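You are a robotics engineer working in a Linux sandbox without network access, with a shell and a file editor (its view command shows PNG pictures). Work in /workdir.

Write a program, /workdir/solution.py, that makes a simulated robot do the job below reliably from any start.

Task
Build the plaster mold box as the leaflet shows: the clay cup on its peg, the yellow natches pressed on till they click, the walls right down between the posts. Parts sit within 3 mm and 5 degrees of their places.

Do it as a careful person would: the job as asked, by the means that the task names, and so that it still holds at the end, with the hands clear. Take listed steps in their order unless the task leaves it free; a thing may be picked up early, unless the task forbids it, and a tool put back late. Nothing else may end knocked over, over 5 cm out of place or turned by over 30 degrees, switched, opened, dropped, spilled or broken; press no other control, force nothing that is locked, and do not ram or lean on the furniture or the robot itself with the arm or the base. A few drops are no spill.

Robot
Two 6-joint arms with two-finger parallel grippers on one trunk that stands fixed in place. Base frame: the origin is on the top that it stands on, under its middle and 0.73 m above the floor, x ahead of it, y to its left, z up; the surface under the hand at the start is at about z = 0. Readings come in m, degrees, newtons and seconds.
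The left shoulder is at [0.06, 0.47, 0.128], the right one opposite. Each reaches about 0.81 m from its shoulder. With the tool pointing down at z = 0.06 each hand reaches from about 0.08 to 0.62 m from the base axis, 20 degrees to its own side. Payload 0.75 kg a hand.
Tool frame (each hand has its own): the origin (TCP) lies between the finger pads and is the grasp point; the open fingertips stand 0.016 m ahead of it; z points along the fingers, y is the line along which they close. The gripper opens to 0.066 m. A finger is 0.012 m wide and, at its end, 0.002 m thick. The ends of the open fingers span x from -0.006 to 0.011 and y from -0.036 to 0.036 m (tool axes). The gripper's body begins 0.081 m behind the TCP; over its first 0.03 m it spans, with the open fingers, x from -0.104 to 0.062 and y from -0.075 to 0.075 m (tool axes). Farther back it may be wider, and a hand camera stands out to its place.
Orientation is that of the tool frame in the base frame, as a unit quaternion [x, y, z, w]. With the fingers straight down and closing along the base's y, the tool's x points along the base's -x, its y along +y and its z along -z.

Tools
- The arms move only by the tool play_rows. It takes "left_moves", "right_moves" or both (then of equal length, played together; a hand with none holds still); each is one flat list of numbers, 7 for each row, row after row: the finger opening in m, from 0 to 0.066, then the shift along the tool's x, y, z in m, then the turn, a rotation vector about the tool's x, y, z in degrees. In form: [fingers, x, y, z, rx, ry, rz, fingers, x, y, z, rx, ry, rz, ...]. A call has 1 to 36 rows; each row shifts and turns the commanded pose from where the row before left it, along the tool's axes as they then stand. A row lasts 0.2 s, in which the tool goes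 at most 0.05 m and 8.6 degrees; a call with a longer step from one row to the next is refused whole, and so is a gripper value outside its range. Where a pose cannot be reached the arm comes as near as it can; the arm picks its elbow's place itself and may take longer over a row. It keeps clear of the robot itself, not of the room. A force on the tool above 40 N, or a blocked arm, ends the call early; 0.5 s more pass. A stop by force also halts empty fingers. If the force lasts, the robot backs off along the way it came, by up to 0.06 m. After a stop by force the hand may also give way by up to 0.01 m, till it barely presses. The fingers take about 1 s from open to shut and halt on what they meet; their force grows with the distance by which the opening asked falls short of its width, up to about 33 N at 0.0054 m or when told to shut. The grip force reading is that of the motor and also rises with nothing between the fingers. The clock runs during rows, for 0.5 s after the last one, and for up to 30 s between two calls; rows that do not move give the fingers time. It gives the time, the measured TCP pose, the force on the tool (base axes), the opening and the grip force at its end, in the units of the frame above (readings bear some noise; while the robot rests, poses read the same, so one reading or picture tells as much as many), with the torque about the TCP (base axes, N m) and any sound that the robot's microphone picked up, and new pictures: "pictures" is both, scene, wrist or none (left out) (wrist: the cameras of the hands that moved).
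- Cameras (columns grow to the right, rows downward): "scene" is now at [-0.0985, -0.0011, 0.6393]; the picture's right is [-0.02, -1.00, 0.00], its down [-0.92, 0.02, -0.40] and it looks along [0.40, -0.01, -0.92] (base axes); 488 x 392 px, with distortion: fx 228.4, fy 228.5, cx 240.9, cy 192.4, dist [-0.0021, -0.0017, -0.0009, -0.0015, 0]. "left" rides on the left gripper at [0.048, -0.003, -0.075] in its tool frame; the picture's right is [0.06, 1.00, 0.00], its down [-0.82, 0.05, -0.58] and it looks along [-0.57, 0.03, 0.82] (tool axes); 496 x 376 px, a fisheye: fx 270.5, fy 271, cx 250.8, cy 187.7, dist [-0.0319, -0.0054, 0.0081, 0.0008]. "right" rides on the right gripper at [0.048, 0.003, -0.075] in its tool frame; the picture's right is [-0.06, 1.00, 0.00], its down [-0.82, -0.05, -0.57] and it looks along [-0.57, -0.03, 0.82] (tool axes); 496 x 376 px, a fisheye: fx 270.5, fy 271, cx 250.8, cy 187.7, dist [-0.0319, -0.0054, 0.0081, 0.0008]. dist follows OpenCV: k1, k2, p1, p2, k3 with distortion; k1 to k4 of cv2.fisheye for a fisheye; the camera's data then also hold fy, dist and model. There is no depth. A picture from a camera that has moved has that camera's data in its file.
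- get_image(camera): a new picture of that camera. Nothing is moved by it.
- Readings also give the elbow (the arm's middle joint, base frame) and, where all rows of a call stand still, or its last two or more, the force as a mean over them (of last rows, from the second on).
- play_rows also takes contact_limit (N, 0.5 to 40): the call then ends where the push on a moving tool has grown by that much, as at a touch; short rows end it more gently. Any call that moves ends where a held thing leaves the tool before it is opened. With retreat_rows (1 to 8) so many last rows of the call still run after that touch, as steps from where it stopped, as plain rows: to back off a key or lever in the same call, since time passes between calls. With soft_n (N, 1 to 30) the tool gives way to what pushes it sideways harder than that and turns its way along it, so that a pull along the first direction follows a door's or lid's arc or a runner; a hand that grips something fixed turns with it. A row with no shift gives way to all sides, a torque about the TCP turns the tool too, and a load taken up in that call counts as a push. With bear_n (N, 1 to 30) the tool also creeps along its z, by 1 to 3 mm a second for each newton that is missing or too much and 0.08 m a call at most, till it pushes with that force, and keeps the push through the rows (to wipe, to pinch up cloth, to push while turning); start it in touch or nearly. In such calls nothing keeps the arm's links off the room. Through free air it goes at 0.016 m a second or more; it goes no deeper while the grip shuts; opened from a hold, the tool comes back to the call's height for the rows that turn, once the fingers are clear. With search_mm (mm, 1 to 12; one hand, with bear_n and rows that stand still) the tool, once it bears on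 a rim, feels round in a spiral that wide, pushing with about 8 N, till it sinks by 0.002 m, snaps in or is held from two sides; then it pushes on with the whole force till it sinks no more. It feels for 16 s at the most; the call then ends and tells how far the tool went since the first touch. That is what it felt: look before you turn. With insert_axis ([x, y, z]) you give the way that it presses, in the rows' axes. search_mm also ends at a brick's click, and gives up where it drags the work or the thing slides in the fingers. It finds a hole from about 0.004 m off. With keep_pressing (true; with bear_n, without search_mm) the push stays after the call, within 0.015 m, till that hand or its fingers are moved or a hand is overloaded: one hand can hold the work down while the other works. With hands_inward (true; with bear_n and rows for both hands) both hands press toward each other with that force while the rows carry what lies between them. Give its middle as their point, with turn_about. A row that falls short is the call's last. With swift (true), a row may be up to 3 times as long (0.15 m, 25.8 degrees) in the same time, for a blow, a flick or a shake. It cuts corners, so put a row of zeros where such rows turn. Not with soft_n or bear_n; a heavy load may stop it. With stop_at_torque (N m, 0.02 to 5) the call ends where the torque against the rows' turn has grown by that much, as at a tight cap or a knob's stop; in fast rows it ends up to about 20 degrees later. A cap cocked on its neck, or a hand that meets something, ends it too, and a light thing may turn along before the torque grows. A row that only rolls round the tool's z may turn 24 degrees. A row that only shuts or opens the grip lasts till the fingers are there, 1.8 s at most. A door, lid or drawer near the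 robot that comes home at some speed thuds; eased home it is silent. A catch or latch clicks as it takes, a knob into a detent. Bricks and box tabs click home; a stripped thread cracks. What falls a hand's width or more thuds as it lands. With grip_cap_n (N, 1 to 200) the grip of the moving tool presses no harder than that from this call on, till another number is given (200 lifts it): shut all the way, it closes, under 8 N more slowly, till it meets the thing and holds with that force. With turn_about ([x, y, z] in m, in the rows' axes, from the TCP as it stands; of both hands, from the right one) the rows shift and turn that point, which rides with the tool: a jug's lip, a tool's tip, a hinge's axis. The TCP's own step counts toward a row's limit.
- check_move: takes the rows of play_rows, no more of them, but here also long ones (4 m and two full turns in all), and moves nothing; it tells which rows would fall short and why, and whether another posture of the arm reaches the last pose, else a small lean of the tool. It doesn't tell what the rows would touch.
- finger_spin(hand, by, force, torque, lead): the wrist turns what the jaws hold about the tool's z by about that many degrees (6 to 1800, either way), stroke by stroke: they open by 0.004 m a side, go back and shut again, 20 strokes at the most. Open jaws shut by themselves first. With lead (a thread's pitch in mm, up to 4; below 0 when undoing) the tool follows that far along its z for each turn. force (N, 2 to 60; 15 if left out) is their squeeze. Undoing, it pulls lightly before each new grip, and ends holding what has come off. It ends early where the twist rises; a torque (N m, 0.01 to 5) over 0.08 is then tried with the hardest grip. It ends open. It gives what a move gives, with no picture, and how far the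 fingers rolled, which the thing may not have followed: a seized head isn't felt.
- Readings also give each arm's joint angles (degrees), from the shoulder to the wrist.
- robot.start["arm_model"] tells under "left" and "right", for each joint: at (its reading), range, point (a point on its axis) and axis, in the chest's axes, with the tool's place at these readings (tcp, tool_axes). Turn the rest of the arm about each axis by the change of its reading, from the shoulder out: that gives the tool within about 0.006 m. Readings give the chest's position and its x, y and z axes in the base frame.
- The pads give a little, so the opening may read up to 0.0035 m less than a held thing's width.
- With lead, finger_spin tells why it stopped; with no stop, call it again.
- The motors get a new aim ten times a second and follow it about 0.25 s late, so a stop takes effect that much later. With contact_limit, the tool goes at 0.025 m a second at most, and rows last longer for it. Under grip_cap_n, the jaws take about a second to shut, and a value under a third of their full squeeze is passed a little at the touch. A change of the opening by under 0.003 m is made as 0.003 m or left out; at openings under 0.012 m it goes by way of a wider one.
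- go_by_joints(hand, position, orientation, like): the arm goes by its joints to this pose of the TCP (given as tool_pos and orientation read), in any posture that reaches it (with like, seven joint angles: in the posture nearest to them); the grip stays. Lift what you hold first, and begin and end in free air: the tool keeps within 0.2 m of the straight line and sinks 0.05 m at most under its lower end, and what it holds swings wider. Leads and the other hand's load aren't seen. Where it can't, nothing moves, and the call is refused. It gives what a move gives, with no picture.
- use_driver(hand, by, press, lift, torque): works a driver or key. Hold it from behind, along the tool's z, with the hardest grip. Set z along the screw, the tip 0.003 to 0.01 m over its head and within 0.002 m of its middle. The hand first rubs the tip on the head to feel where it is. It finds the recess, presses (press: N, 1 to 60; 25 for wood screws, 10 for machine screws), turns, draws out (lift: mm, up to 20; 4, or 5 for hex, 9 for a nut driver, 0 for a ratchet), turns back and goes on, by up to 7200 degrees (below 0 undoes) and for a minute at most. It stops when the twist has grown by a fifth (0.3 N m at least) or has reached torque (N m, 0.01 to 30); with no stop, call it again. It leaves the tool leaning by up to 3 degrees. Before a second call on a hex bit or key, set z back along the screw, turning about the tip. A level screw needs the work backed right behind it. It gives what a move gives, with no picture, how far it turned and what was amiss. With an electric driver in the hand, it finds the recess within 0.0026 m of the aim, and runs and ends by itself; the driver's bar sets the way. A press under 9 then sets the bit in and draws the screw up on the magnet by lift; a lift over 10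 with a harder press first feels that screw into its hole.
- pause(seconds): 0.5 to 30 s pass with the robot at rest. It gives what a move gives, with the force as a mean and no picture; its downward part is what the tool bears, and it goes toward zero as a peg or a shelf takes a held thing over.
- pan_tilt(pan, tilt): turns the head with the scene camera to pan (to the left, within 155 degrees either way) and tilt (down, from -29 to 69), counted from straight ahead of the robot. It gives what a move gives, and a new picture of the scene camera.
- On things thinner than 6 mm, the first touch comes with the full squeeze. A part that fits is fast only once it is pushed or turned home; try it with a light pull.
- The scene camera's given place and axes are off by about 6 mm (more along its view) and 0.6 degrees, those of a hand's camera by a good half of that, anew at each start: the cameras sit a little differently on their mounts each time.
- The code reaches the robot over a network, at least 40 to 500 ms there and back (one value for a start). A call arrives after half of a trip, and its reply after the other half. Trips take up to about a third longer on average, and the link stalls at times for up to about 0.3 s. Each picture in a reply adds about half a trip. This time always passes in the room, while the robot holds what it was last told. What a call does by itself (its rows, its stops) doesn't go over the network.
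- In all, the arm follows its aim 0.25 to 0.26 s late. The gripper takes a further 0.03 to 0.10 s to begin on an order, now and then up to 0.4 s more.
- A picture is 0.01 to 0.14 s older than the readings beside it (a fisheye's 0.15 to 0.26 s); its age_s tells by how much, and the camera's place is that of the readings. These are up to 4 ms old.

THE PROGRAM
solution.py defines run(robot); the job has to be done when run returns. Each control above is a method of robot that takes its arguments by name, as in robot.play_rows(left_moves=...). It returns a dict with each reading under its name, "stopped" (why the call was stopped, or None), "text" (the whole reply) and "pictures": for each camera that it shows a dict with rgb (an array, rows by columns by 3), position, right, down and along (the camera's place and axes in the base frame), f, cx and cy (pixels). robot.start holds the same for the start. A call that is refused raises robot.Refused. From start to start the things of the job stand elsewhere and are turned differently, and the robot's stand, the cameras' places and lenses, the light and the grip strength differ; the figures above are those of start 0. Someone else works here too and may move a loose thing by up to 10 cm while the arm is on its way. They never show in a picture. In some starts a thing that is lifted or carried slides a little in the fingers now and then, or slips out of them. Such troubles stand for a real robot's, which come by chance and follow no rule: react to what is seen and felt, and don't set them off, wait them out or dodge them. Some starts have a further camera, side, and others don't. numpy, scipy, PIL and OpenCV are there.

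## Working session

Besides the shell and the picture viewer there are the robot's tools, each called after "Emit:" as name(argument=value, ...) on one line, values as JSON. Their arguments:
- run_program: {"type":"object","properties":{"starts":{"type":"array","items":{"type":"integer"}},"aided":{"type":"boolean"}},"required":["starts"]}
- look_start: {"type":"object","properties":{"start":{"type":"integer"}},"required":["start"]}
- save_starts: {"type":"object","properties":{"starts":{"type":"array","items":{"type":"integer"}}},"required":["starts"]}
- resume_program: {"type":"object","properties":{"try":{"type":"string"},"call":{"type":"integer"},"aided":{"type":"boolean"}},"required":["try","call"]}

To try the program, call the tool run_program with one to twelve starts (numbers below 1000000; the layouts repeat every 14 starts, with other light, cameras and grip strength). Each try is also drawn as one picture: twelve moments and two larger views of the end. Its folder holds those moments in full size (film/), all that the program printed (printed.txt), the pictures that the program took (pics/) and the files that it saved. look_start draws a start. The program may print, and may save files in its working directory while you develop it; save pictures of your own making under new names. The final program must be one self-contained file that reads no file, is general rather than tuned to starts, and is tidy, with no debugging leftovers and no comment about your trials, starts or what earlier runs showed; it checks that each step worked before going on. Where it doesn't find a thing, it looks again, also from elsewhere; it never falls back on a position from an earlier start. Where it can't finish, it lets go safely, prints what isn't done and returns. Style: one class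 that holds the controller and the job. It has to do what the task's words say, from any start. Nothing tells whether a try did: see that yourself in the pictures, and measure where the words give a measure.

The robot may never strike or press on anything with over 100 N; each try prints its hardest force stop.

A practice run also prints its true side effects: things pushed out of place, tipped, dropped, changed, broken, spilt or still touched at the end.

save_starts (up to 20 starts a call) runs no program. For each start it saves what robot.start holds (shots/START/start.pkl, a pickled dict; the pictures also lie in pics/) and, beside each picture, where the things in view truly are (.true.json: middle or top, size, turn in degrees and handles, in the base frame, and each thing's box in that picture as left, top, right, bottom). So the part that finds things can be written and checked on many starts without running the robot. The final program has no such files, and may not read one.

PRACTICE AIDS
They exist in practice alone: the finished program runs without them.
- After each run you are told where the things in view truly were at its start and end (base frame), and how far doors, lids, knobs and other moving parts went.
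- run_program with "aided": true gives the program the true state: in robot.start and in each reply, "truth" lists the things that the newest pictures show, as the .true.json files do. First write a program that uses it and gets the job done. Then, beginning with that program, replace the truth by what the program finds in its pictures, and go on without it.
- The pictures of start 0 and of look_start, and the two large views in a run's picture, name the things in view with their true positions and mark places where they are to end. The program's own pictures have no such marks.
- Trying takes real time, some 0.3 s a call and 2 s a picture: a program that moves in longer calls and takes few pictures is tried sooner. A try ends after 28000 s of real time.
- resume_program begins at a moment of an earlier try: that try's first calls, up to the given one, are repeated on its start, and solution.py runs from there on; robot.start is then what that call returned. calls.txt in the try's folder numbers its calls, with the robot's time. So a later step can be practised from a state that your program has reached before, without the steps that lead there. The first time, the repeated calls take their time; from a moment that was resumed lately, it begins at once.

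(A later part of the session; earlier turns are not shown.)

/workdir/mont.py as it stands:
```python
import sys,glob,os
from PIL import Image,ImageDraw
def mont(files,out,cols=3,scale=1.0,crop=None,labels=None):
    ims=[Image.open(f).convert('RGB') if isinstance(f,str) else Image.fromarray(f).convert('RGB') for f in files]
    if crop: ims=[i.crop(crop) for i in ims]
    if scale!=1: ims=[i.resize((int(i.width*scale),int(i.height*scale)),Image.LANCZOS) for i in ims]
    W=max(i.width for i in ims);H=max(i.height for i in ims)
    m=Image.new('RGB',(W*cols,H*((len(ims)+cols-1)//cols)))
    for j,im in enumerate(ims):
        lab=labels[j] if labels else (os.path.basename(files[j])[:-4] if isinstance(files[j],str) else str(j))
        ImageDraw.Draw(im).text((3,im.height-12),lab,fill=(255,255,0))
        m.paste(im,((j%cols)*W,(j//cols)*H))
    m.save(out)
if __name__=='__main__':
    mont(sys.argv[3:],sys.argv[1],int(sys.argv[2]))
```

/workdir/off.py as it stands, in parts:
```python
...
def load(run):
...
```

Emit:
run_program(starts=[14,15,16,17,18,19,20,21,22,23,24,25], aided=true)

```text
start 14: the program ran to its end; ended at 785 s after 298 calls; force stops 0; side effects: none; picture: runs/017_start14/film.png
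truly, at the start (base frame, m): clay cup model middle [0.124, 0.169, 0.027], turned -74.0 degrees; corner post middle [0.254, 0.139, 0.049], turned -51.0 degrees; corner post middle [0.203, 0.127, 0.049], turned -87.0 degrees; corner post middle [0.243, 0.249, 0.049], turned -60.0 degrees; corner post middle [0.204, 0.299, 0.049], turned -111.0 degrees; cottle wall middle [0.148, -0.192, 0.05], turned 0.0 degrees; cottle wall middle [0.148, -0.238, 0.05], turned 0.0 degrees; cottle wall middle [0.148, -0.284, 0.05], turned 0.0 degrees; cottle wall middle [0.148, -0.33, 0.05], turned 0.0 degrees; yellow natch middle [0.047, 0.253, 0.01], turned 85.0 degrees; yellow natch middle [0.148, 0.236, 0.01], turned 90.0 degrees; yellow natch middle [0.08, 0.313, 0.01], turned 88.0 degrees; totem leaflet middle [0.275, -0.751, 0.133], turned 0.0 degrees; wall rack middle [0.148, -0.261, 0.012], turned -90.0 degrees; glaze jar middle [0.645, -0.72, 0.053], turned 14.0 degrees; mold box leaflet middle [0.396, -0.089, 0.133], turned -88.0 degrees
truly, at the end (base frame, m): clay cup model middle [0.174, -0.016, 0.055], turned -74.0 degrees; corner post middle [0.104, 0.053, 0.059], turned -90.0 degrees; corner post middle [0.244, 0.053, 0.059], turned 180.0 degrees; corner post middle [0.104, -0.087, 0.059], turned -90.0 degrees; corner post middle [0.244, -0.087, 0.059], turned 180.0 degrees; cottle wall middle [0.244, -0.017, 0.066], turned 90.0 degrees; cottle wall middle [0.175, -0.086, 0.066], turned 0.0 degrees; cottle wall middle [0.105, -0.016, 0.066], turned 90.0 degrees; cottle wall middle [0.174, 0.053, 0.066], turned 180.0 degrees; yellow natch middle [0.21, -0.053, 0.038], turned 127.0 degrees; yellow natch middle [0.138, 0.019, 0.038], turned -30.0 degrees; wall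 rack middle [0.148, -0.261, 0.012], turned -90.0 degrees; mold box leaflet middle [0.396, -0.089, 0.133], turned -88.0 degrees; mold board middle [0.174, -0.017, 0.02], turned -90.0 degrees; totem leaflet middle [0.275, -0.751, 0.133], turned 0.0 degrees

start 15: the program ran to its end; ended at 807 s after 292 calls; force stops 0; side effects: none; picture: runs/017_start15/film.png
truly, at the start (base frame, m): clay cup model middle [0.022, 0.157, 0.027], turned -123.0 degrees; corner post middle [0.166, 0.209, 0.049], turned -115.0 degrees; corner post middle [0.246, 0.132, 0.049], turned -102.0 degrees; corner post middle [0.17, 0.257, 0.049], turned -79.0 degrees; corner post middle [0.317, 0.283, 0.049], turned -105.0 degrees; cottle wall middle [0.146, -0.193, 0.05], turned 2.0 degrees; cottle wall middle [0.147, -0.239, 0.05], turned 2.0 degrees; cottle wall middle [0.149, -0.285, 0.05], turned 2.0 degrees; cottle wall middle [0.151, -0.331, 0.05], turned 2.0 degrees; yellow natch middle [0.137, 0.147, 0.01], turned 116.0 degrees; yellow natch middle [0.16, 0.34, 0.01], turned 102.0 degrees; yellow natch middle [-0.003, 0.361, 0.01], turned 96.0 degrees; totem leaflet middle [0.275, -0.751, 0.133], turned 0.0 degrees; mold box leaflet middle [0.41, -0.146, 0.133], turned -97.0 degrees; wall rack middle [0.148, -0.262, 0.012], turned -88.0 degrees; glaze jar middle [0.645, -0.72, 0.053], turned 14.0 degrees
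truly, at the end (base frame, m): clay cup model middle [0.174, -0.017, 0.055], turned -108.0 degrees; corner post middle [0.104, -0.087, 0.059], turned 180.0 degrees; corner post middle [0.244, 0.053, 0.059], turned -90.0 degrees; corner post middle [0.244, -0.087, 0.059], turned -90.0 degrees; corner post middle [0.104, 0.053, 0.059], turned -90.0 degrees; cottle wall middle [0.173, 0.053, 0.066], turned -180.0 degrees; cottle wall middle [0.174, -0.087, 0.066], turned 0.0 degrees; cottle wall middle [0.104, -0.017, 0.066], turned 90.0 degrees; cottle wall middle [0.243, -0.017, 0.066], turned 90.0 degrees; yellow natch middle [0.21, -0.053, 0.038], turned 149.0 degrees; yellow natch middle [0.21, 0.019, 0.038], turned -171.0 degrees; yellow natch middle [0.138, 0.019, 0.038], turned 11.0 degrees; wall rack middle [0.148, -0.262, 0.012], turned -88.0 degrees; mold box leaflet middle [0.41, -0.146, 0.133], turned -97.0 degrees; mold board middle [0.174, -0.017, 0.02], turned -90.0 degrees; totem leaflet middle [0.275, -0.751, 0.133], turned 0.0 degrees

start 16: the program ran to its end; ended at 456 s after 146 calls; force stops 0; side effects: none; picture: runs/017_start16/film.png
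truly, at the start (base frame, m): clay cup model middle [0.056, 0.183, 0.027], turned -79.0 degrees; corner post middle [0.219, 0.119, 0.049], turned -69.0 degrees; corner post middle [0.265, 0.149, 0.049], turned -76.0 degrees; corner post middle [0.268, 0.269, 0.049], turned -88.0 degrees; corner post middle [0.21, 0.362, 0.049], turned -97.0 degrees; cottle wall middle [0.194, -0.18, 0.05], turned 1.0 degrees; cottle wall middle [0.195, -0.226, 0.05], turned 1.0 degrees; cottle wall middle [0.196, -0.272, 0.05], turned 1.0 degrees; cottle wall middle [0.196, -0.318, 0.05], turned 1.0 degrees; yellow natch middle [0.205, 0.218, 0.01], turned 111.0 degrees; yellow natch middle [0.133, 0.258, 0.01], turned 105.0 degrees; mold box leaflet middle [0.408, -0.083, 0.133], turned -91.0 degrees; mold board middle [0.174, -0.017, 0.02], turned -90.0 degrees; wall rack middle [0.195, -0.249, 0.012], turned -89.0 degrees; kit box leaflet middle [0.648, 0.033, 0.133], turned 90.0 degrees
truly, at the end (base frame, m): clay cup model middle [0.174, -0.016, 0.055], turned -64.0 degrees; corner post middle [0.219, 0.119, 0.049], turned -69.0 degrees; corner post middle [0.265, 0.149, 0.049], turned -76.0 degrees; corner post middle [0.268, 0.269, 0.049], turned -88.0 degrees; corner post middle [0.21, 0.362, 0.049], turned -97.0 degrees; cottle wall middle [0.194, -0.18, 0.05], turned 1.0 degrees; cottle wall middle [0.195, -0.226, 0.05], turned 1.0 degrees; cottle wall middle [0.196, -0.272, 0.05], turned 1.0 degrees; cottle wall middle [0.196, -0.318, 0.05], turned 1.0 degrees; yellow natch middle [0.21, 0.019, 0.038], turned -117.0 degrees; yellow natch middle [0.019, 0.339, 0.01], turned 124.0 degrees; yellow natch middle [0.21, -0.053, 0.038], turned 152.0 degrees; wall rack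 middle [0.195, -0.249, 0.012], turned -89.0 degrees; mold box leaflet middle [0.408, -0.083, 0.133], turned -91.0 degrees; mold board middle [0.174, -0.017, 0.02], turned -90.0 degrees; totem leaflet middle [0.275, -0.751, 0.133], turned 0.0 degrees
                      ~~~~~~~^^^^^^
  File "solution.py", line 1247, in mount
    raise Trouble(f"the {goal.name} could not be put in place")
<run_path>.Trouble: the natch 3 could not be put in place

start 17: the program ran to its end; ended at 357 s after 101 calls; force stops 0; side effects: none; picture: runs/017_start17/film.png
truly, at the start (base frame, m): clay cup model middle [0.006, 0.148, 0.027], turned -65.0 degrees; corner post middle [0.254, 0.15, 0.049], turned -59.0 degrees; corner post middle [0.201, 0.142, 0.049], turned -55.0 degrees; corner post middle [0.247, 0.33, 0.049], turned -91.0 degrees; corner post middle [0.33, 0.337, 0.049], turned -84.0 degrees; cottle wall middle [0.089, -0.189, 0.05], turned 10.0 degrees; cottle wall middle [0.097, -0.235, 0.05], turned 10.0 degrees; cottle wall middle [0.105, -0.28, 0.05], turned 10.0 degrees; cottle wall middle [0.113, -0.325, 0.05], turned 10.0 degrees; yellow natch middle [0.027, 0.213, 0.01], turned 81.0 degrees; yellow natch middle [0.044, 0.298, 0.01], turned 59.0 degrees; yellow natch middle [0.195, 0.426, 0.01], turned 103.0 degrees; totem leaflet middle [0.275, -0.751, 0.133], turned 0.0 degrees; glaze jar middle [0.645, -0.72, 0.053], turned 14.0 degrees; wall rack middle [0.101, -0.257, 0.012], turned -80.0 degrees; mold box leaflet middle [0.417, 0.012, 0.133], turned -94.0 degrees
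truly, at the end (base frame, m): clay cup model middle [0.174, -0.016, 0.055], turned -35.0 degrees; corner post middle [0.254, 0.15, 0.049], turned -59.0 degrees; corner post middle [0.201, 0.142, 0.049], turned -55.0 degrees; corner post middle [0.247, 0.33, 0.049], turned -91.0 degrees; corner post middle [0.33, 0.337, 0.049], turned -84.0 degrees; cottle wall middle [0.089, -0.189, 0.05], turned 10.0 degrees; cottle wall middle [0.097, -0.235, 0.05], turned 10.0 degrees; cottle wall middle [0.105, -0.28, 0.05], turned 10.0 degrees; cottle wall middle [0.113, -0.325, 0.05], turned 10.0 degrees; yellow natch middle [0.027, 0.213, 0.01], turned 81.0 degrees; yellow natch middle [0.044, 0.298, 0.01], turned 59.0 degrees; yellow natch middle [0.195, 0.426, 0.01], turned 103.0 degrees; wall rack middle [0.101, -0.257, 0.012], turned -80.0 degrees; mold board middle [0.174, -0.017, 0.02], turned -90.0 degrees; totem leaflet middle [0.275, -0.751, 0.133], turned 0.0 degrees; mold box leaflet middle [0.417, 0.012, 0.133], turned -94.0 degrees
                      ~~~~~~~^^^^^^
  File "solution.py", line 1247, in mount
    raise Trouble(f"the {goal.name} could not be put in place")
<run_path>.Trouble: the natch 1 could not be put in place

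start 18: the program ran to its end; ended at 765 s after 287 calls; force stops 0; side effects: none; picture: runs/017_start18/film.png
truly, at the start (base frame, m): clay cup model middle [0.055, 0.137, 0.027], turned -109.0 degrees; corner post middle [0.179, 0.212, 0.049], turned -65.0 degrees; corner post middle [0.205, 0.152, 0.049], turned -81.0 degrees; corner post middle [0.116, 0.306, 0.049], turned -104.0 degrees; corner post middle [0.246, 0.282, 0.049], turned -65.0 degrees; cottle wall middle [0.187, -0.224, 0.05], turned 31.0 degrees; cottle wall middle [0.211, -0.263, 0.05], turned 31.0 degrees; cottle wall middle [0.234, -0.303, 0.05], turned 31.0 degrees; cottle wall middle [0.258, -0.342, 0.05], turned 31.0 degrees; yellow natch middle [0.031, 0.297, 0.01], turned 59.0 degrees; yellow natch middle [0.024, 0.218, 0.01], turned 62.0 degrees; wall rack middle [0.222, -0.283, 0.012], turned -59.0 degrees; totem leaflet middle [0.275, -0.751, 0.133], turned 0.0 degrees; glaze jar middle [0.645, -0.72, 0.053], turned 14.0 degrees; mold box leaflet middle [0.441, -0.067, 0.133], turned -90.0 degrees
truly, at the end (base frame, m): clay cup model middle [0.174, -0.016, 0.055], turned -91.0 degrees; corner post middle [0.244, -0.087, 0.059], turned -90.0 degrees; corner post middle [0.104, -0.087, 0.059], turned -91.0 degrees; corner post middle [0.104, 0.053, 0.059], turned -90.0 degrees; corner post middle [0.244, 0.053, 0.059], turned -90.0 degrees; cottle wall middle [0.104, -0.016, 0.066], turned 90.0 degrees; cottle wall middle [0.245, -0.016, 0.066], turned 90.0 degrees; cottle wall middle [0.174, 0.053, 0.066], turned -180.0 degrees; cottle wall middle [0.174, -0.087, 0.066], turned 0.0 degrees; yellow natch middle [0.138, 0.019, 0.038], turned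 -45.0 degrees; yellow natch middle [0.21, -0.053, 0.038], turned 150.0 degrees; wall rack middle [0.222, -0.283, 0.012], turned -59.0 degrees; mold box leaflet middle [0.441, -0.067, 0.133], turned -90.0 degrees; mold board middle [0.174, -0.017, 0.02], turned -90.0 degrees; totem leaflet middle [0.275, -0.751, 0.133], turned 0.0 degrees

start 19: the program ran to its end; ended at 898 s after 328 calls; force stops 0; side effects: none; picture: runs/017_start19/film.png
truly, at the start (base frame, m): clay cup model middle [0.042, 0.198, 0.027], turned -104.0 degrees; corner post middle [0.133, 0.134, 0.049], turned -120.0 degrees; corner post middle [0.184, 0.188, 0.049], turned -102.0 degrees; corner post middle [0.292, 0.205, 0.049], turned -52.0 degrees; corner post middle [0.35, 0.37, 0.049], turned -70.0 degrees; cottle wall middle [0.083, -0.185, 0.05], turned -15.0 degrees; cottle wall middle [0.071, -0.23, 0.05], turned -15.0 degrees; cottle wall middle [0.059, -0.274, 0.05], turned -15.0 degrees; cottle wall middle [0.047, -0.319, 0.05], turned -15.0 degrees; yellow natch middle [0.012, 0.261, 0.01], turned 65.0 degrees; yellow natch middle [-0.014, 0.334, 0.01], turned 107.0 degrees; yellow natch middle [0.202, 0.367, 0.01], turned 62.0 degrees; totem leaflet middle [0.275, -0.751, 0.133], turned 0.0 degrees; glaze jar middle [0.645, -0.72, 0.053], turned 14.0 degrees; mold box leaflet middle [0.397, -0.05, 0.133], turned -91.0 degrees; wall rack middle [0.065, -0.252, 0.012], turned -105.0 degrees
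truly, at the end (base frame, m): clay cup model middle [0.174, -0.017, 0.055], turned -72.0 degrees; corner post middle [0.104, -0.087, 0.059], turned -90.0 degrees; corner post middle [0.244, -0.087, 0.059], turned -90.0 degrees; corner post middle [0.104, 0.053, 0.059], turned 180.0 degrees; corner post middle [0.244, 0.053, 0.059], turned -180.0 degrees; cottle wall middle [0.174, 0.053, 0.066], turned 1.0 degrees; cottle wall middle [0.104, -0.018, 0.066], turned -90.0 degrees; cottle wall middle [0.244, -0.016, 0.066], turned -90.0 degrees; cottle wall middle [0.173, -0.087, 0.066], turned 0.0 degrees; yellow natch middle [0.21, -0.053, 0.038], turned 123.0 degrees; yellow natch middle [0.21, 0.019, 0.038], turned -88.0 degrees; yellow natch middle [0.138, 0.019, 0.038], turned -107.0 degrees; wall rack middle [0.065, -0.251, 0.012], turned -105.0 degrees; mold box leaflet middle [0.397, -0.05, 0.133], turned -91.0 degrees; mold board middle [0.174, -0.017, 0.02], turned -90.0 degrees; totem leaflet middle [0.275, -0.751, 0.133], turned 0.0 degrees

start 20: the program ran to its end; ended at 98 s after 23 calls; force stops 0; side effects: none; picture: runs/017_start20/film.png
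truly, at the start (base frame, m): clay cup model middle [0.07, 0.225, 0.027], turned -112.0 degrees; corner post middle [0.154, 0.172, 0.049], turned -122.0 degrees; corner post middle [0.229, 0.257, 0.049], turned -124.0 degrees; corner post middle [0.209, 0.393, 0.049], turned -107.0 degrees; corner post middle [0.36, 0.312, 0.049], turned -85.0 degrees; cottle wall middle [0.155, -0.22, 0.05], turned 16.0 degrees; cottle wall middle [0.168, -0.265, 0.05], turned 16.0 degrees; cottle wall middle [0.181, -0.309, 0.05], turned 16.0 degrees; cottle wall middle [0.194, -0.353, 0.05], turned 16.0 degrees; yellow natch middle [-0.004, 0.32, 0.01], turned 91.0 degrees; yellow natch middle [-0.006, 0.362, 0.01], turned 92.0 degrees; yellow natch middle [0.172, 0.342, 0.01], turned 122.0 degrees; totem leaflet middle [0.275, -0.701, 0.133], turned 0.0 degrees; wall rack middle [0.175, -0.287, 0.012], turned -74.0 degrees; glaze jar middle [0.645, -0.67, 0.053], turned 14.0 degrees; glaze jar middle [0.76, -0.655, 0.053], turned 0.0 degrees
truly, at the end (base frame, m): clay cup model middle [0.07, 0.225, 0.027], turned -112.0 degrees; corner post middle [0.154, 0.172, 0.049], turned -122.0 degrees; corner post middle [0.229, 0.257, 0.049], turned -124.0 degrees; corner post middle [0.209, 0.393, 0.049], turned -107.0 degrees; corner post middle [0.36, 0.312, 0.049], turned -85.0 degrees; cottle wall middle [0.155, -0.22, 0.05], turned 16.0 degrees; cottle wall middle [0.168, -0.265, 0.05], turned 16.0 degrees; cottle wall middle [0.181, -0.309, 0.05], turned 16.0 degrees; cottle wall middle [0.194, -0.353, 0.05], turned 16.0 degrees; yellow natch middle [-0.004, 0.32, 0.01], turned 91.0 degrees; yellow natch middle [-0.006, 0.362, 0.01], turned 92.0 degrees; yellow natch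 middle [0.172, 0.342, 0.01], turned 122.0 degrees; mold board middle [0.174, 0.033, 0.02], turned -90.0 degrees; wall rack middle [0.175, -0.287, 0.012], turned -74.0 degrees; mold box leaflet middle [0.439, -0.033, 0.133], turned -90.0 degrees; totem leaflet middle [0.275, -0.701, 0.133], turned 0.0 degrees
m)
    ~~~~~~~~~~~~~~~~^^^^^
  File "solution.py", line 640, in study_board
    raise Trouble(f"the {arm.name} hand does not find the board")
<run_path>.Trouble: the left hand does not find the board

start 21: the program ran to its end; ended at 505 s after 165 calls; force stops 0; side effects: none; picture: runs/017_start21/film.png
truly, at the start (base frame, m): clay cup model middle [0.013, 0.114, 0.027], turned -115.0 degrees; corner post middle [0.19, 0.125, 0.049], turned -66.0 degrees; corner post middle [0.278, 0.267, 0.049], turned -124.0 degrees; corner post middle [0.124, 0.307, 0.049], turned -105.0 degrees; corner post middle [0.332, 0.306, 0.049], turned -51.0 degrees; cottle wall middle [0.182, -0.2, 0.05], turned -11.0 degrees; cottle wall middle [0.173, -0.245, 0.05], turned -11.0 degrees; cottle wall middle [0.164, -0.29, 0.05], turned -11.0 degrees; cottle wall middle [0.155, -0.335, 0.05], turned -11.0 degrees; yellow natch middle [0.126, 0.152, 0.01], turned 99.0 degrees; yellow natch middle [0.076, 0.337, 0.01], turned 123.0 degrees; yellow natch middle [0.029, 0.273, 0.01], turned 126.0 degrees; totem leaflet middle [0.275, -0.751, 0.133], turned 0.0 degrees; wall rack middle [0.168, -0.267, 0.012], turned -101.0 degrees; glaze jar middle [0.645, -0.72, 0.053], turned 14.0 degrees; mold box leaflet middle [0.431, -0.106, 0.133], turned -90.0 degrees
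truly, at the end (base frame, m): clay cup model middle [0.175, -0.017, 0.055], turned -131.0 degrees; corner post middle [0.19, 0.125, 0.049], turned -66.0 degrees; corner post middle [0.278, 0.267, 0.049], turned -124.0 degrees; corner post middle [0.124, 0.307, 0.049], turned -105.0 degrees; corner post middle [0.332, 0.306, 0.049], turned -51.0 degrees; cottle wall middle [0.182, -0.2, 0.05], turned -11.0 degrees; cottle wall middle [0.173, -0.245, 0.05], turned -11.0 degrees; cottle wall middle [0.164, -0.29, 0.05], turned -11.0 degrees; cottle wall middle [0.155, -0.335, 0.05], turned -11.0 degrees; yellow natch middle [0.21, 0.019, 0.038], turned -151.0 degrees; yellow natch middle [0.076, 0.337, 0.01], turned 123.0 degrees; wall rack middle [0.168, -0.267, 0.012], turned -101.0 degrees; mold box leaflet middle [0.431, -0.106, 0.133], turned -90.0 degrees; mold board middle [0.174, -0.017, 0.02], turned -90.0 degrees; totem leaflet middle [0.275, -0.751, 0.133], turned 0.0 degrees
                      ~~~~~~~^^^^^^
  File "solution.py", line 1247, in mount
    raise Trouble(f"the {goal.name} could not be put in place")
<run_path>.Trouble: the natch 3 could not be put in place

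start 22: the program ran to its end; ended at 843 s after 296 calls; force stops 0; side effects: none; picture: runs/017_start22/film.png
truly, at the start (base frame, m): clay cup model middle [0.037, 0.226, 0.027], turned -59.0 degrees; corner post middle [0.169, 0.169, 0.049], turned -99.0 degrees; corner post middle [0.313, 0.29, 0.049], turned -100.0 degrees; corner post middle [0.236, 0.32, 0.049], turned -99.0 degrees; corner post middle [0.284, 0.406, 0.049], turned -52.0 degrees; cottle wall middle [0.206, -0.211, 0.05], turned -20.0 degrees; cottle wall middle [0.191, -0.254, 0.05], turned -20.0 degrees; cottle wall middle [0.175, -0.298, 0.05], turned -20.0 degrees; cottle wall middle [0.159, -0.341, 0.05], turned -20.0 degrees; yellow natch middle [0.169, 0.217, 0.01], turned 76.0 degrees; yellow natch middle [0.06, 0.293, 0.01], turned 93.0 degrees; yellow natch middle [0.032, 0.347, 0.01], turned 68.0 degrees; totem leaflet middle [0.275, -0.701, 0.133], turned 0.0 degrees; wall rack middle [0.183, -0.276, 0.012], turned -110.0 degrees; glaze jar middle [0.645, -0.67, 0.053], turned 14.0 degrees; mold board middle [0.174, 0.033, 0.02], turned -90.0 degrees
truly, at the end (base frame, m): clay cup model middle [0.174, 0.034, 0.055], turned -43.0 degrees; corner post middle [0.244, -0.037, 0.059], turned -90.0 degrees; corner post middle [0.104, 0.103, 0.059], turned -90.0 degrees; corner post middle [0.244, 0.103, 0.059], turned -180.0 degrees; corner post middle [0.104, -0.037, 0.059], turned 0.0 degrees; cottle wall middle [0.174, 0.103, 0.066], turned -180.0 degrees; cottle wall middle [0.173, -0.037, 0.066], turned 0.0 degrees; cottle wall middle [0.104, 0.032, 0.066], turned 90.0 degrees; cottle wall middle [0.244, 0.033, 0.066], turned 90.0 degrees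; yellow natch middle [0.21, 0.069, 0.038], turned 16.0 degrees; yellow natch middle [0.21, -0.003, 0.038], turned 143.0 degrees; yellow natch middle [0.138, 0.069, 0.038], turned -40.0 degrees; wall rack middle [0.183, -0.276, 0.012], turned -110.0 degrees; totem leaflet middle [0.275, -0.701, 0.133], turned 0.0 degrees; mold board middle [0.174, 0.033, 0.02], turned -90.0 degrees; mold box leaflet middle [0.41, -0.023, 0.133], turned -94.0 degrees

start 23: the program ran to its end; ended at 1534 s after 641 calls; force stops 0; side effects: none; picture: runs/017_start23/film.png
truly, at the start (base frame, m): clay cup model middle [0.142, 0.244, 0.027], turned -82.0 degrees; corner post middle [0.155, 0.125, 0.049], turned -89.0 degrees; corner post middle [0.368, 0.153, 0.049], turned -108.0 degrees; corner post middle [0.244, 0.332, 0.049], turned -89.0 degrees; corner post middle [0.347, 0.253, 0.049], turned -66.0 degrees; cottle wall middle [0.239, -0.221, 0.05], turned -3.0 degrees; cottle wall middle [0.236, -0.267, 0.05], turned -3.0 degrees; cottle wall middle [0.234, -0.313, 0.05], turned -3.0 degrees; cottle wall middle [0.231, -0.359, 0.05], turned -3.0 degrees; yellow natch middle [0.015, 0.292, 0.01], turned 114.0 degrees; yellow natch middle [0.181, 0.362, 0.01], turned 83.0 degrees; yellow natch middle [0.124, 0.35, 0.01], turned 113.0 degrees; wall rack middle [0.235, -0.29, 0.012], turned -93.0 degrees; totem leaflet middle [0.275, -0.751, 0.133], turned 0.0 degrees; mold box leaflet middle [0.432, -0.146, 0.133], turned -89.0 degrees; glaze jar middle [0.645, -0.72, 0.053], turned 14.0 degrees
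truly, at the end (base frame, m): clay cup model middle [0.174, -0.016, 0.055], turned -97.0 degrees; corner post middle [0.244, -0.086, 0.059], turned -90.0 degrees; corner post middle [0.104, 0.053, 0.059], turned -180.0 degrees; corner post middle [0.244, 0.053, 0.059], turned -180.0 degrees; corner post middle [0.104, -0.087, 0.059], turned -90.0 degrees; cottle wall middle [0.238, -0.227, 0.027], turned -3.0 degrees; cottle wall middle [0.236, -0.271, 0.05], turned -3.0 degrees; cottle wall middle [0.225, -0.313, 0.05], turned -4.0 degrees; cottle wall middle [0.244, -0.016, 0.066], turned -90.0 degrees; yellow natch middle [0.21, -0.053, 0.038], turned 178.0 degrees; yellow natch middle [0.21, 0.019, 0.038], turned 174.0 degrees; yellow natch middle [0.138, 0.019, 0.038], turned -37.0 degrees; wall rack middle [0.235, -0.29, 0.012], turned -93.0 degrees; mold box leaflet middle [0.432, -0.146, 0.133], turned -89.0 degrees; mold board middle [0.174, -0.017, 0.02], turned -90.0 degrees
                    ~~~~~~~^^^^^^
  File "solution.py", line 1247, in mount
    raise Trouble(f"the {goal.name} could not be put in place")
<run_path>.Trouble: the left wall could not be put in place

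start 24: the program ran to its end; ended at 810 s after 288 calls; force stops 0; side effects: none; picture: runs/017_start24/film.png
truly, at the start (base frame, m): clay cup model middle [0.04, 0.186, 0.027], turned -59.0 degrees; corner post middle [0.201, 0.159, 0.049], turned -84.0 degrees; corner post middle [0.314, 0.199, 0.049], turned -121.0 degrees; corner post middle [0.258, 0.309, 0.049], turned -53.0 degrees; corner post middle [0.197, 0.35, 0.049], turned -106.0 degrees; cottle wall middle [0.134, -0.216, 0.05], turned 32.0 degrees; cottle wall middle [0.158, -0.255, 0.05], turned 32.0 degrees; cottle wall middle [0.183, -0.294, 0.05], turned 32.0 degrees; cottle wall middle [0.207, -0.333, 0.05], turned 32.0 degrees; yellow natch middle [0.159, 0.209, 0.01], turned 103.0 degrees; yellow natch middle [0.089, 0.298, 0.01], turned 96.0 degrees; yellow natch middle [0.175, 0.302, 0.01], turned 91.0 degrees; totem leaflet middle [0.275, -0.751, 0.133], turned 0.0 degrees; wall rack middle [0.171, -0.274, 0.012], turned -58.0 degrees; glaze jar middle [0.645, -0.72, 0.053], turned 14.0 degrees; mold box leaflet middle [0.404, -0.1, 0.133], turned -95.0 degrees
truly, at the end (base frame, m): clay cup model middle [0.174, -0.016, 0.055], turned -40.0 degrees; corner post middle [0.244, -0.087, 0.059], turned -90.0 degrees; corner post middle [0.104, 0.053, 0.059], turned -90.0 degrees; corner post middle [0.104, -0.087, 0.059], turned -90.0 degrees; corner post middle [0.244, 0.053, 0.059], turned -179.0 degrees; cottle wall middle [0.174, -0.088, 0.066], turned 0.0 degrees; cottle wall middle [0.104, -0.017, 0.066], turned 90.0 degrees; cottle wall middle [0.245, -0.017, 0.066], turned 90.0 degrees; cottle wall middle [0.173, 0.052, 0.066], turned -180.0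 degrees; yellow natch middle [0.21, 0.019, 0.038], turned -137.0 degrees; yellow natch middle [0.21, -0.053, 0.038], turned 121.0 degrees; yellow natch middle [0.138, 0.019, 0.038], turned 2.0 degrees; wall rack middle [0.17, -0.274, 0.012], turned -58.0 degrees; mold box leaflet middle [0.404, -0.1, 0.133], turned -95.0 degrees; mold board middle [0.174, -0.017, 0.02], turned -90.0 degrees; totem leaflet middle [0.275, -0.751, 0.133], turned 0.0 degrees

start 25: the program ran to its end; ended at 940 s after 306 calls; force stops 0; side effects: none; picture: runs/017_start25/film.png
truly, at the start (base frame, m): clay cup model middle [0.036, 0.144, 0.027], turned -97.0 degrees; corner post middle [0.185, 0.131, 0.049], turned -112.0 degrees; corner post middle [0.364, 0.219, 0.049], turned -112.0 degrees; corner post middle [0.178, 0.347, 0.049], turned -102.0 degrees; corner post middle [0.287, 0.408, 0.049], turned -119.0 degrees; cottle wall middle [0.093, -0.187, 0.05], turned 21.0 degrees; cottle wall middle [0.11, -0.23, 0.05], turned 21.0 degrees; cottle wall middle [0.126, -0.273, 0.05], turned 21.0 degrees; cottle wall middle [0.143, -0.316, 0.05], turned 21.0 degrees; yellow natch middle [0.118, 0.313, 0.01], turned 64.0 degrees; yellow natch middle [0.194, 0.254, 0.01], turned 116.0 degrees; totem leaflet middle [0.275, -0.751, 0.133], turned 0.0 degrees; glaze jar middle [0.645, -0.72, 0.053], turned 14.0 degrees; wall rack middle [0.118, -0.251, 0.012], turned -69.0 degrees; mold box leaflet middle [0.405, -0.069, 0.133], turned -95.0 degrees
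truly, at the end (base frame, m): clay cup model middle [0.175, -0.017, 0.055], turned -60.0 degrees; corner post middle [0.244, 0.053, 0.059], turned -89.0 degrees; corner post middle [0.104, 0.053, 0.059], turned 90.0 degrees; corner post middle [0.104, -0.087, 0.059], turned 180.0 degrees; corner post middle [0.244, -0.087, 0.059], turned -180.0 degrees; cottle wall middle [0.244, -0.018, 0.066], turned 90.0 degrees; cottle wall middle [0.174, -0.087, 0.066], turned 0.0 degrees; cottle wall middle [0.104, -0.018, 0.066], turned 90.0 degrees; cottle wall middle [0.173, 0.053, 0.066], turned 180.0 degrees; yellow natch middle [0.138, 0.019, 0.038], turned -58.0 degrees; yellow natch middle [0.21, -0.053, 0.038], turned 129.0 degrees; wall rack middle [0.118, -0.251, 0.012], turned -69.0 degrees; mold box leaflet middle [0.405, -0.069, 0.133], turned -95.0 degrees; mold board middle [0.174, -0.017, 0.02], turned -90.0 degrees; totem leaflet middle [0.275, -0.751, 0.133], turned 0.0 degrees
```

```bash
cd /workdir && for s in 14 15 16 17 18 19 20 21 22 23 24 25; do echo == $s; grep -E "TROUBLE|SLID|LOST|SITS.*False" runs/017_start$s/dev.txt | cut -c1-150 | head -14; done
```

```text
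== 14
== 15
== 16
88 TROUBLE Trouble('the left arm was stopped on its way') ["left hand out of reach, approached as far as the arm can: row 9 (row 9: the arm would meet
93 SITS natch 3 False [-0.  0.  0.  0.  0. -0.] q 0.00 s 2.00 [210, 19, 38, -117.0, 0]
102 TROUBLE Trouble('the left arm was stopped on its way') ["left hand out of reach, approached as far as the arm can: row 8 (row 8: the arm would mee
107 SITS natch 3 False [ 0.  0.  0.  0.  0. -0.] q 0.00 s 2.00 [210, 19, 38, -117.0, 0]
116 TROUBLE Trouble('the left arm was stopped on its way') ["left hand out of reach, approached as far as the arm can: row 9 (row 9: the arm would mee
121 SITS natch 3 False [0. 0. 0. 0. 0. 0.] q 0.00 s 2.00 [210, 19, 38, -117.0, 0]
130 TROUBLE Trouble('the left arm was stopped on its way') ["left hand out of reach, approached as far as the arm can: row 8 (row 8: the arm would mee
135 SITS natch 3 False [ 0.  0.  0.  0.  0. -0.] q 0.00 s 2.00 [210, 19, 38, -117.0, 0]
144 TROUBLE Trouble('the left arm was stopped on its way') ["left hand out of reach, approached as far as the arm can: row 8 (row 8: the arm would mee
== 17
57 TROUBLE Trouble('a post is no longer where it was') []
60 SITS natch 1 False [-0.  0.  0.  0.  0.  0.] q 0.00 s 1.80 [27, 213, 10, 81.0, 0]
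68 TROUBLE Trouble('a post is no longer where it was') []
71 SITS natch 1 False [-0.  0.  0.  0.  0.  0.] q 0.00 s 1.80 [27, 213, 10, 81.0, 0]
79 TROUBLE Trouble('a post is no longer where it was') []
82 SITS natch 1 False [ 0. -0.  0.  0.  0.  0.] q 0.00 s 1.80 [27, 213, 10, 81.0, 0]
90 TROUBLE Trouble('a post is no longer where it was') []
93 SITS natch 1 False [0. 0. 0. 0. 0. 0.] q 0.00 s 1.80 [27, 213, 10, 81.0, 0]
101 TROUBLE Trouble('a post is no longer where it was') []
== 18
40    hold SLID [-0.1 -0.  -4.9  0.   0.3  0. ] q 0.87 w 0.0488 at   [175, -17, 145, -91.0, 1]
171    hold SLID [  5.2  -0.6 -27.4  -0.4  -4.2  -0.2] q 0.98* w 0.0235 at   [115, 307, 146, -105.0, 4]
177    hold SLID [ 3.5  1.7  0.1  1.3 -2.5 -0.2] q 0.98 w 0.0232 at [ 0.6 -0.   6.4  0.8 -2.2  0.1]  [103, 55, 66, -90.0, 2]
== 19
91 TROUBLE Trouble('a post is no longer where it was') []
94 SITS natch 3 False [0. 0. 0. 0. 0. 0.] q 0.00 s 2.00 [210, 19, 38, -88.0, 0]
103 TROUBLE Trouble('the natch is no longer where it was') []
107 SITS natch 3 False [ 0. -0.  0.  0.  0.  0.] q 0.00 s 2.00 [210, 19, 38, -88.0, 0]
== 20
== 21
105 TROUBLE Trouble('the left arm was stopped on its way') ["left hand out of reach, approached as far as the arm can: row 1 (row 1: the arm would mee
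110 SITS natch 3 False [0. 0. 0. 0. 0. 0.] q 0.00 s 2.00 [210, 19, 38, -151.0, 0]
120 TROUBLE Trouble('the left arm was stopped on its way') ["left hand out of reach, approached as far as the arm can: row 1 (row 1: the arm would mee
125 SITS natch 3 False [ 0.  0.  0.  0.  0. -0.] q 0.00 s 2.00 [210, 19, 38, -151.0, 0]
135 TROUBLE Trouble('the left arm was stopped on its way') ["left hand out of reach, approached as far as the arm can: row 1 (row 1: the arm would mee
140 SITS natch 3 False [ 0.  0.  0.  0.  0. -0.] q 0.00 s 2.00 [210, 19, 38, -151.0, 0]
149 TROUBLE Trouble('the left arm was stopped on its way') ["left hand out of reach, approached as far as the arm can: row 9 (row 9: the arm would mee
154 SITS natch 3 False [-0.  0.  0.  0.  0. -0.] q 0.00 s 2.00 [210, 19, 38, -151.0, 0]
163 TROUBLE Trouble('the left arm was stopped on its way') ["left hand out of reach, approached as far as the arm can: row 9 (row 9: the arm would mee
== 22
114    hold SLID [ 0.3  0.5 -2.8  0.5 -0.2 -0.1] q 0.88* w 0.0234 at   [244, -35, 169, -90.0, 1]
142    hold SLID [ 2.5 -0.2 -0.  -0.4 -2.1  0.2] q 0.88 w 0.0234 at [ 1.3  0.6  8.3 -0.6 -1.6  0.5]  [103, -36, 67, 0.0, 1]
== 23
210    HOLD LOST w 0.005 [] [243, -18, 66, 90.0, 1]
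210 TROUBLE Trouble('the wall is not to be made out in the hand') []
224 SITS left wall False [ 0.   1.4 -1.2  0.9  0.  -1.6] q 0.18 s 1.53 [244, -17, 66, -90.0, 0]
315 TROUBLE Trouble('the wall does not go into its slots') []
326 SITS left wall False [ 0.1  1.9  0.1  1.2 -1.6 -1.8] q 0.27 s 1.53 [244, -16, 66, -90.0, 0]
435 TROUBLE Trouble('the wall does not go into its slots') []
452 SITS left wall False [ 0.1  1.3 -0.7  1.  -0.5 -1.9] q 0.28 s 1.53 [244, -16, 66, -90.0, 0]
509    hold SLID [ -1.2  -0.1 -18.4   0.2   1.3  -0.1] q 0.79* w 0.005 at [ 0.6 -0.6 65.6  0.   1.3 -0. ]  [244, -15, 149, 90.0, 0]
513    hold SLID [ 19.8  -0.    5.1  -0.  -21.    0.1] q 0.79* w 0.005 at   [244, -16, 66, -90.0, 0]
521    hold SLID [ 3.   0.  -0.3  0.  -2.6  0.1] q 0.81 w 0.005 at [ 4.  -0.2 74.8  0.1 -2.6  0.5]  [244, -15, 67, -90.0, 1]
522    hold SLID [ 5.5 -0.   1.3  0.  -4.9  0.2] q 0.90* w 0.005 at [ 6.3 -1.2 72.7 -0.3 -5.8  0.3]  [245, -15, 67, -90.0, 2]
523 TROUBLE Trouble('the right arm cannot reach its goal') []
533 SITS left wall False [ 0.1  2.3 -1.9  1.5 -1.2 -0.7] q 0.27 s 1.53 [244, -16, 66, -90.0, 0]
581    hold SLID [ 6.1 -0.1 -6.9  0.1 -7.8  0. ] q 0.79* w 0.005 at [ 7.1 -1.7 90.3 -0.6 -7.3  0.2]  [245, -15, 162, 90.0, 1]
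== 24
46    hold SLID [-0.6  0.  -2.9 -0.   1.4 -0. ] q 0.95 w 0.0507 at [-0.8  0.5 -0.5  0.   1.4 -0.1]  [174, -16, 55, -40.0, 0]
135    hold SLID [-2.7 -0.3  0.2 -0.3  2.7  0.2] q 0.92* w 0.0234 at [ -1.2 -10.3  17.7  -1.3   1.9  -0.2]  [95, -87, 77, -90.0, 1]
== 25
35 TROUBLE Trouble('the cup is no longer where it was') []
39 SITS cup False [ 0. -0.  0.  0.  0.  0.] q 0.00 s 2.00 [28, 210, 27, -94.0, 0]
54    hold SLID [-0.5 -0.  -4.9 -0.   1.4  0. ] q 0.90 w 0.0491 at   [173, -16, 145, -60.0, 2]
```

```bash
cd /workdir && for s in 16 21; do grep -E "TROUBLE|PICK left natch" runs/017_start$s/dev.txt | cut -c1-330 | head -5; done; grep -E "SURVEY|PICK" runs/017_start17/dev.txt | head -5;  grep -E "SURVEY|PICK left natch" runs/017_start19/dev.txt; sed -n '/PICK left wall/,$p' runs/017_start23/dev.txt | cut -c1-150 | head -42
python3 - <<'E'
from off import *
from mont import mont
L=load('017_start20')
ims=[o['pictures']['left']['rgb'] for n,k,o in L[1:] if 'left' in o.get('pictures',{})]+[o['pictures']['right']['rgb'] for n,k,o in L[1:] if 'right' in o.get('pictures',{})][:4]
mont(ims,'v/a.png',4,0.6)
E
```

```text
47 PICK left natch [132. 258.  -0. -75.] pitch -0 h 9 t 160.8
69 PICK left natch [205. 219.   0. -90.] pitch -0 h 9 t 210.9
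84 PICK left natch [  17.  338.   -0. -135.] pitch -0 h 9 t 254.5
88 TROUBLE Trouble('the left arm was stopped on its way') ["left hand out of reach, approached as far as the arm can: row 9 (row 9: the arm would meet the robot's body; short by 0.011 m and 0.0 degrees)"]
99 PICK left natch [  17.  338.    0. -135.] pitch -0 h 9 t 303.3
53 PICK left natch [  25.  270.   -0. -105.] pitch -0 h 9 t 175.8
85 PICK left natch [121. 148.   0. -60.] pitch -0 h 9 t 244.8
101 PICK left natch [ 73. 334.   0. -45.] pitch -0 h 9 t 289.3
105 TROUBLE Trouble('the left arm was stopped on its way') ["left hand out of reach, approached as far as the arm can: row 1 (row 1: the arm would meet the robot's body; short by 0.007 m and 0.0 degrees)"]
116 PICK left natch [ 73. 334.   0. -45.] pitch -0 h 9 t 337.3
32 SURVEY left [('cup', 5, 149), ('natch', 194, 427), ('natch', 43, 298), ('natch', 26, 213), ('post', 254, 150), ('post', 247, 331), ('post', 330, 338), ('post', 201, 142)]
32 PICK left cup [   5.  149.    0. -105.] pitch -0 h 22 t 120.2
55 PICK left natch [194. 427.   0. -15.] pitch -0 h 9 t 175.7
66 SURVEY left [('natch', 194, 427), ('natch', 27, 214), ('natch', 43, 298), ('post', 247, 331), ('post', 254, 151), ('post', 202, 142), ('post', 330, 338)]
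66 PICK left natch [194. 427.   0. -15.] pitch -0 h 9 t 216.8
32 SURVEY left [('cup', 41, 196), ('natch', 200, 367), ('natch', -17, 332), ('natch', 10, 260), ('post', 133, 133), ('post', 184, 188), ('post', 292, 206), ('post', 349, 371)]
49 PICK left natch [  10.  260.   -0. -105.] pitch -0 h 9 t 163.8
66 PICK left natch [ -17.  332.   -0. -120.] pitch -0 h 9 t 209.6
89 PICK left natch [200. 367.  -0. -45.] pitch -0 h 9 t 266.9
100 SURVEY left [('natch', 200, 367), ('post', 133, 133), ('post', 349, 371), ('post', 184, 188), ('post', 292, 205)]
100 PICK left natch [200. 367.  -0. -45.] pitch -0 h 9 t 307.3
113 SURVEY left [('natch', 129, 348), ('post', 349, 371), ('post', 133, 134), ('post', 292, 206), ('post', 184, 188)]
113 PICK left natch [129. 348.  -0. -60.] pitch -0 h 9 t 354.0
230 SURVEY right [('wall', 62, -276), ('wall', 74, -231), ('wall', 85, -186), ('wall', 51, -320)]
204 PICK left wall [248. -17.  28. -90.] pitch -0 h 36 t 518.5
206    recheck [ 0.  0. -0.] q 1.00 s 0.77
207    recheck [ 0.  -0.4  0.1] q 0.98 s 0.77
209    carried 2 [-0.3 -0.6  0.3  0.   0.  -0. ]
210    HOLD LOST w 0.005 [] [243, -18, 66, 90.0, 1]
210 TROUBLE Trouble('the wall is not to be made out in the hand') []
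211    hold [ 0.4 -0.2  1.1 -0.   0.7  0.1] q 0.78* w 0.005 at   [243, -18, 160, 90.0, 0]
216    carried 3 [ 0.  -0.3  0.3 -0.1  0.   0. ]
224      board [ 0.8  0.3  0.2 -0.  -0.1  0.1] q 0.99 s 0.75
224      board [-0.5 -0.3  0.2 -0.1 -0.1 -0.1] q 0.99 s 0.72
224      board [ 0.   0.   0.2 -0.  -0.1  0. ] q 0.99 s 0.75
224 SITS left wall False [ 0.   1.4 -1.2  0.9  0.  -1.6] q 0.18 s 1.53 [244, -17, 66, -90.0, 0]
233 SURVEY right [('wall', 241, -267), ('wall', 243, -221), ('wall', 238, -313)]
233 PICK right wall [ 238. -313.   12.   -3.] pitch -0 h 36 t 687.2
235    recheck [-0.2 -0.5 -0.2] q 1.00 s 1.00
236    recheck [0.1 0.4 0.1] q 0.97 s 1.00
238    carried 2 [-0.4 -0.1 -0.1  0.1 -0.   0.1]
239    hold [-0.5 -0.2  0.2  0.   0.2 -0. ] q 0.99 w 0.005 at   [234, -313, 50, -3.0, 0]
240    hold [-0.2 -0.  -0.1  0.   0.2  0. ] q 1.00 w 0.005 at   [234, -314, 163, -3.0, 0]
241    hold [ 0.2  0.   0.3 -0.  -0.1 -0. ] q 1.00 w 0.005 at   [244, -17, 163, 90.0, 0]
241      board [-0.4 -0.5  0.   0.  -0.  -0.4] q 1.00 s 0.33
244    carried 3 [ 0.1 -0.1 -1.8 -0.  -0.   0. ]
245    hold [-0.1 -0.  -0.3  0.   0.1  0. ] q 1.00 w 0.005 at [ 0.1 -0.2 80.9 -0.  -0.   0.1]  [244, -17, 147, 90.0, 0]
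245      board [ 0.  -0.2 -0.   0.  -0.   0. ] q 0.94 s 0.26
246    hold [-0.1 -0.   0.1  0.   0.2  0. ] q 1.00 w 0.005 at [-0.2 -1.3 76.2  0.1  0.2  0.1]  [245, -17, 142, 90.0, 0]
247    hold [-1.   0.1 -0.5  0.1  1.7  0. ] q 0.81 w 0.005 at [ 0.8 -4.6 75.8 -0.7  0.3  0. ]  [248, -17, 142, 90.0, 1]
248    hold [ 0.3  0.   0.2  0.  -0.3  0. ] q 0.97 w 0.005 at [ 1.3 -4.2 96.  -0.6  0.   0. ]  [248, -16, 162, 90.0, 1]
250    carried 2 [-0.1 -0.2  1.6  0.2 -0.1  0. ]
251    hold [-0.2  0.1  0.1  0.   0.3 -0.1] q 0.84 w 0.005 at [-0.4 -0.3 85.   0.1  0.2 -0. ]  [245, -18, 150, 90.0, 0]
251      board [-0.  -0.1  0.  -0.   0.   0.1] q 1.00 s 0.29
252    hold [-0.4  0.1 -0.   0.1  0.4 -0. ] q 0.91 w 0.005 at [-0.3 -0.5 76.3  0.1  0.4 -0.1]  [245, -18, 142, 90.0, 0]
253    hold [-1.   0.1 -0.1  0.1  1.5  0.1] q 0.79 w 0.005 at [ 0.7 -3.7 76.4 -0.6  0.3 -0.2]  [248, -17, 142, 90.0, 1]
254    hold [ 0.3 -0.1 -0.1 -0.1 -0.3  0. ] q 0.78 w 0.005 at [ 0.7 -2.6 96.  -0.6  0.1 -0.4]  [247, -17, 161, 89.0, 1]
259    carried 5 [ 0.4 -0.2 -0.2 -0.3 -0.  -0. ]
260    hold [-0.5 -0.2  0.3 -0.2  0.6 -0.1] q 1.00 w 0.005 at [-0.   0.9 83.1 -0.3  0.4  0. ]  [244, -17, 66, -90.0, 0]
260      board [-0.4  0.4  0.1 -0.   0.   0.1] q 1.00 s 0.22
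261    hold [-0.4 -0.2  0.2 -0.1  0.6 -0. ] q 1.00 w 0.005 at [-0.1  0.7 77.1 -0.2  0.6  0. ]  [244, -17, 142, 90.0, 0]
262    hold [-0.8 -0.1 -1.   0.1  1.5  0.1] q 0.88 w 0.005 at [ 1.5 -4.5 76.5 -0.8  0.3 -0. ]  [248, -16, 142, 90.0, 1]
263    hold [ 0.3  0.  -0.5 -0.  -0.1 -0. ] q 0.94 w 0.005 at [ 0.8 -4.  95.8 -0.8  0.3 -0. ]  [248, -17, 161, 90.0, 1]
266    carried 3 [-0.1 -0.4  0.4 -0.1 -0.   0.2]
267    hold [-0.3  0.1  0.3 -0.   0.1 -0. ] q 0.94 w 0.005 at [-0.3 -0.7 83.9 -0.   0.2  0.4]  [245, -18, 149, 90.0, 0]
267      board [ 0.  -0.1  0.1 -0.   0.  -0. ] q 0.93 s 0.22
```

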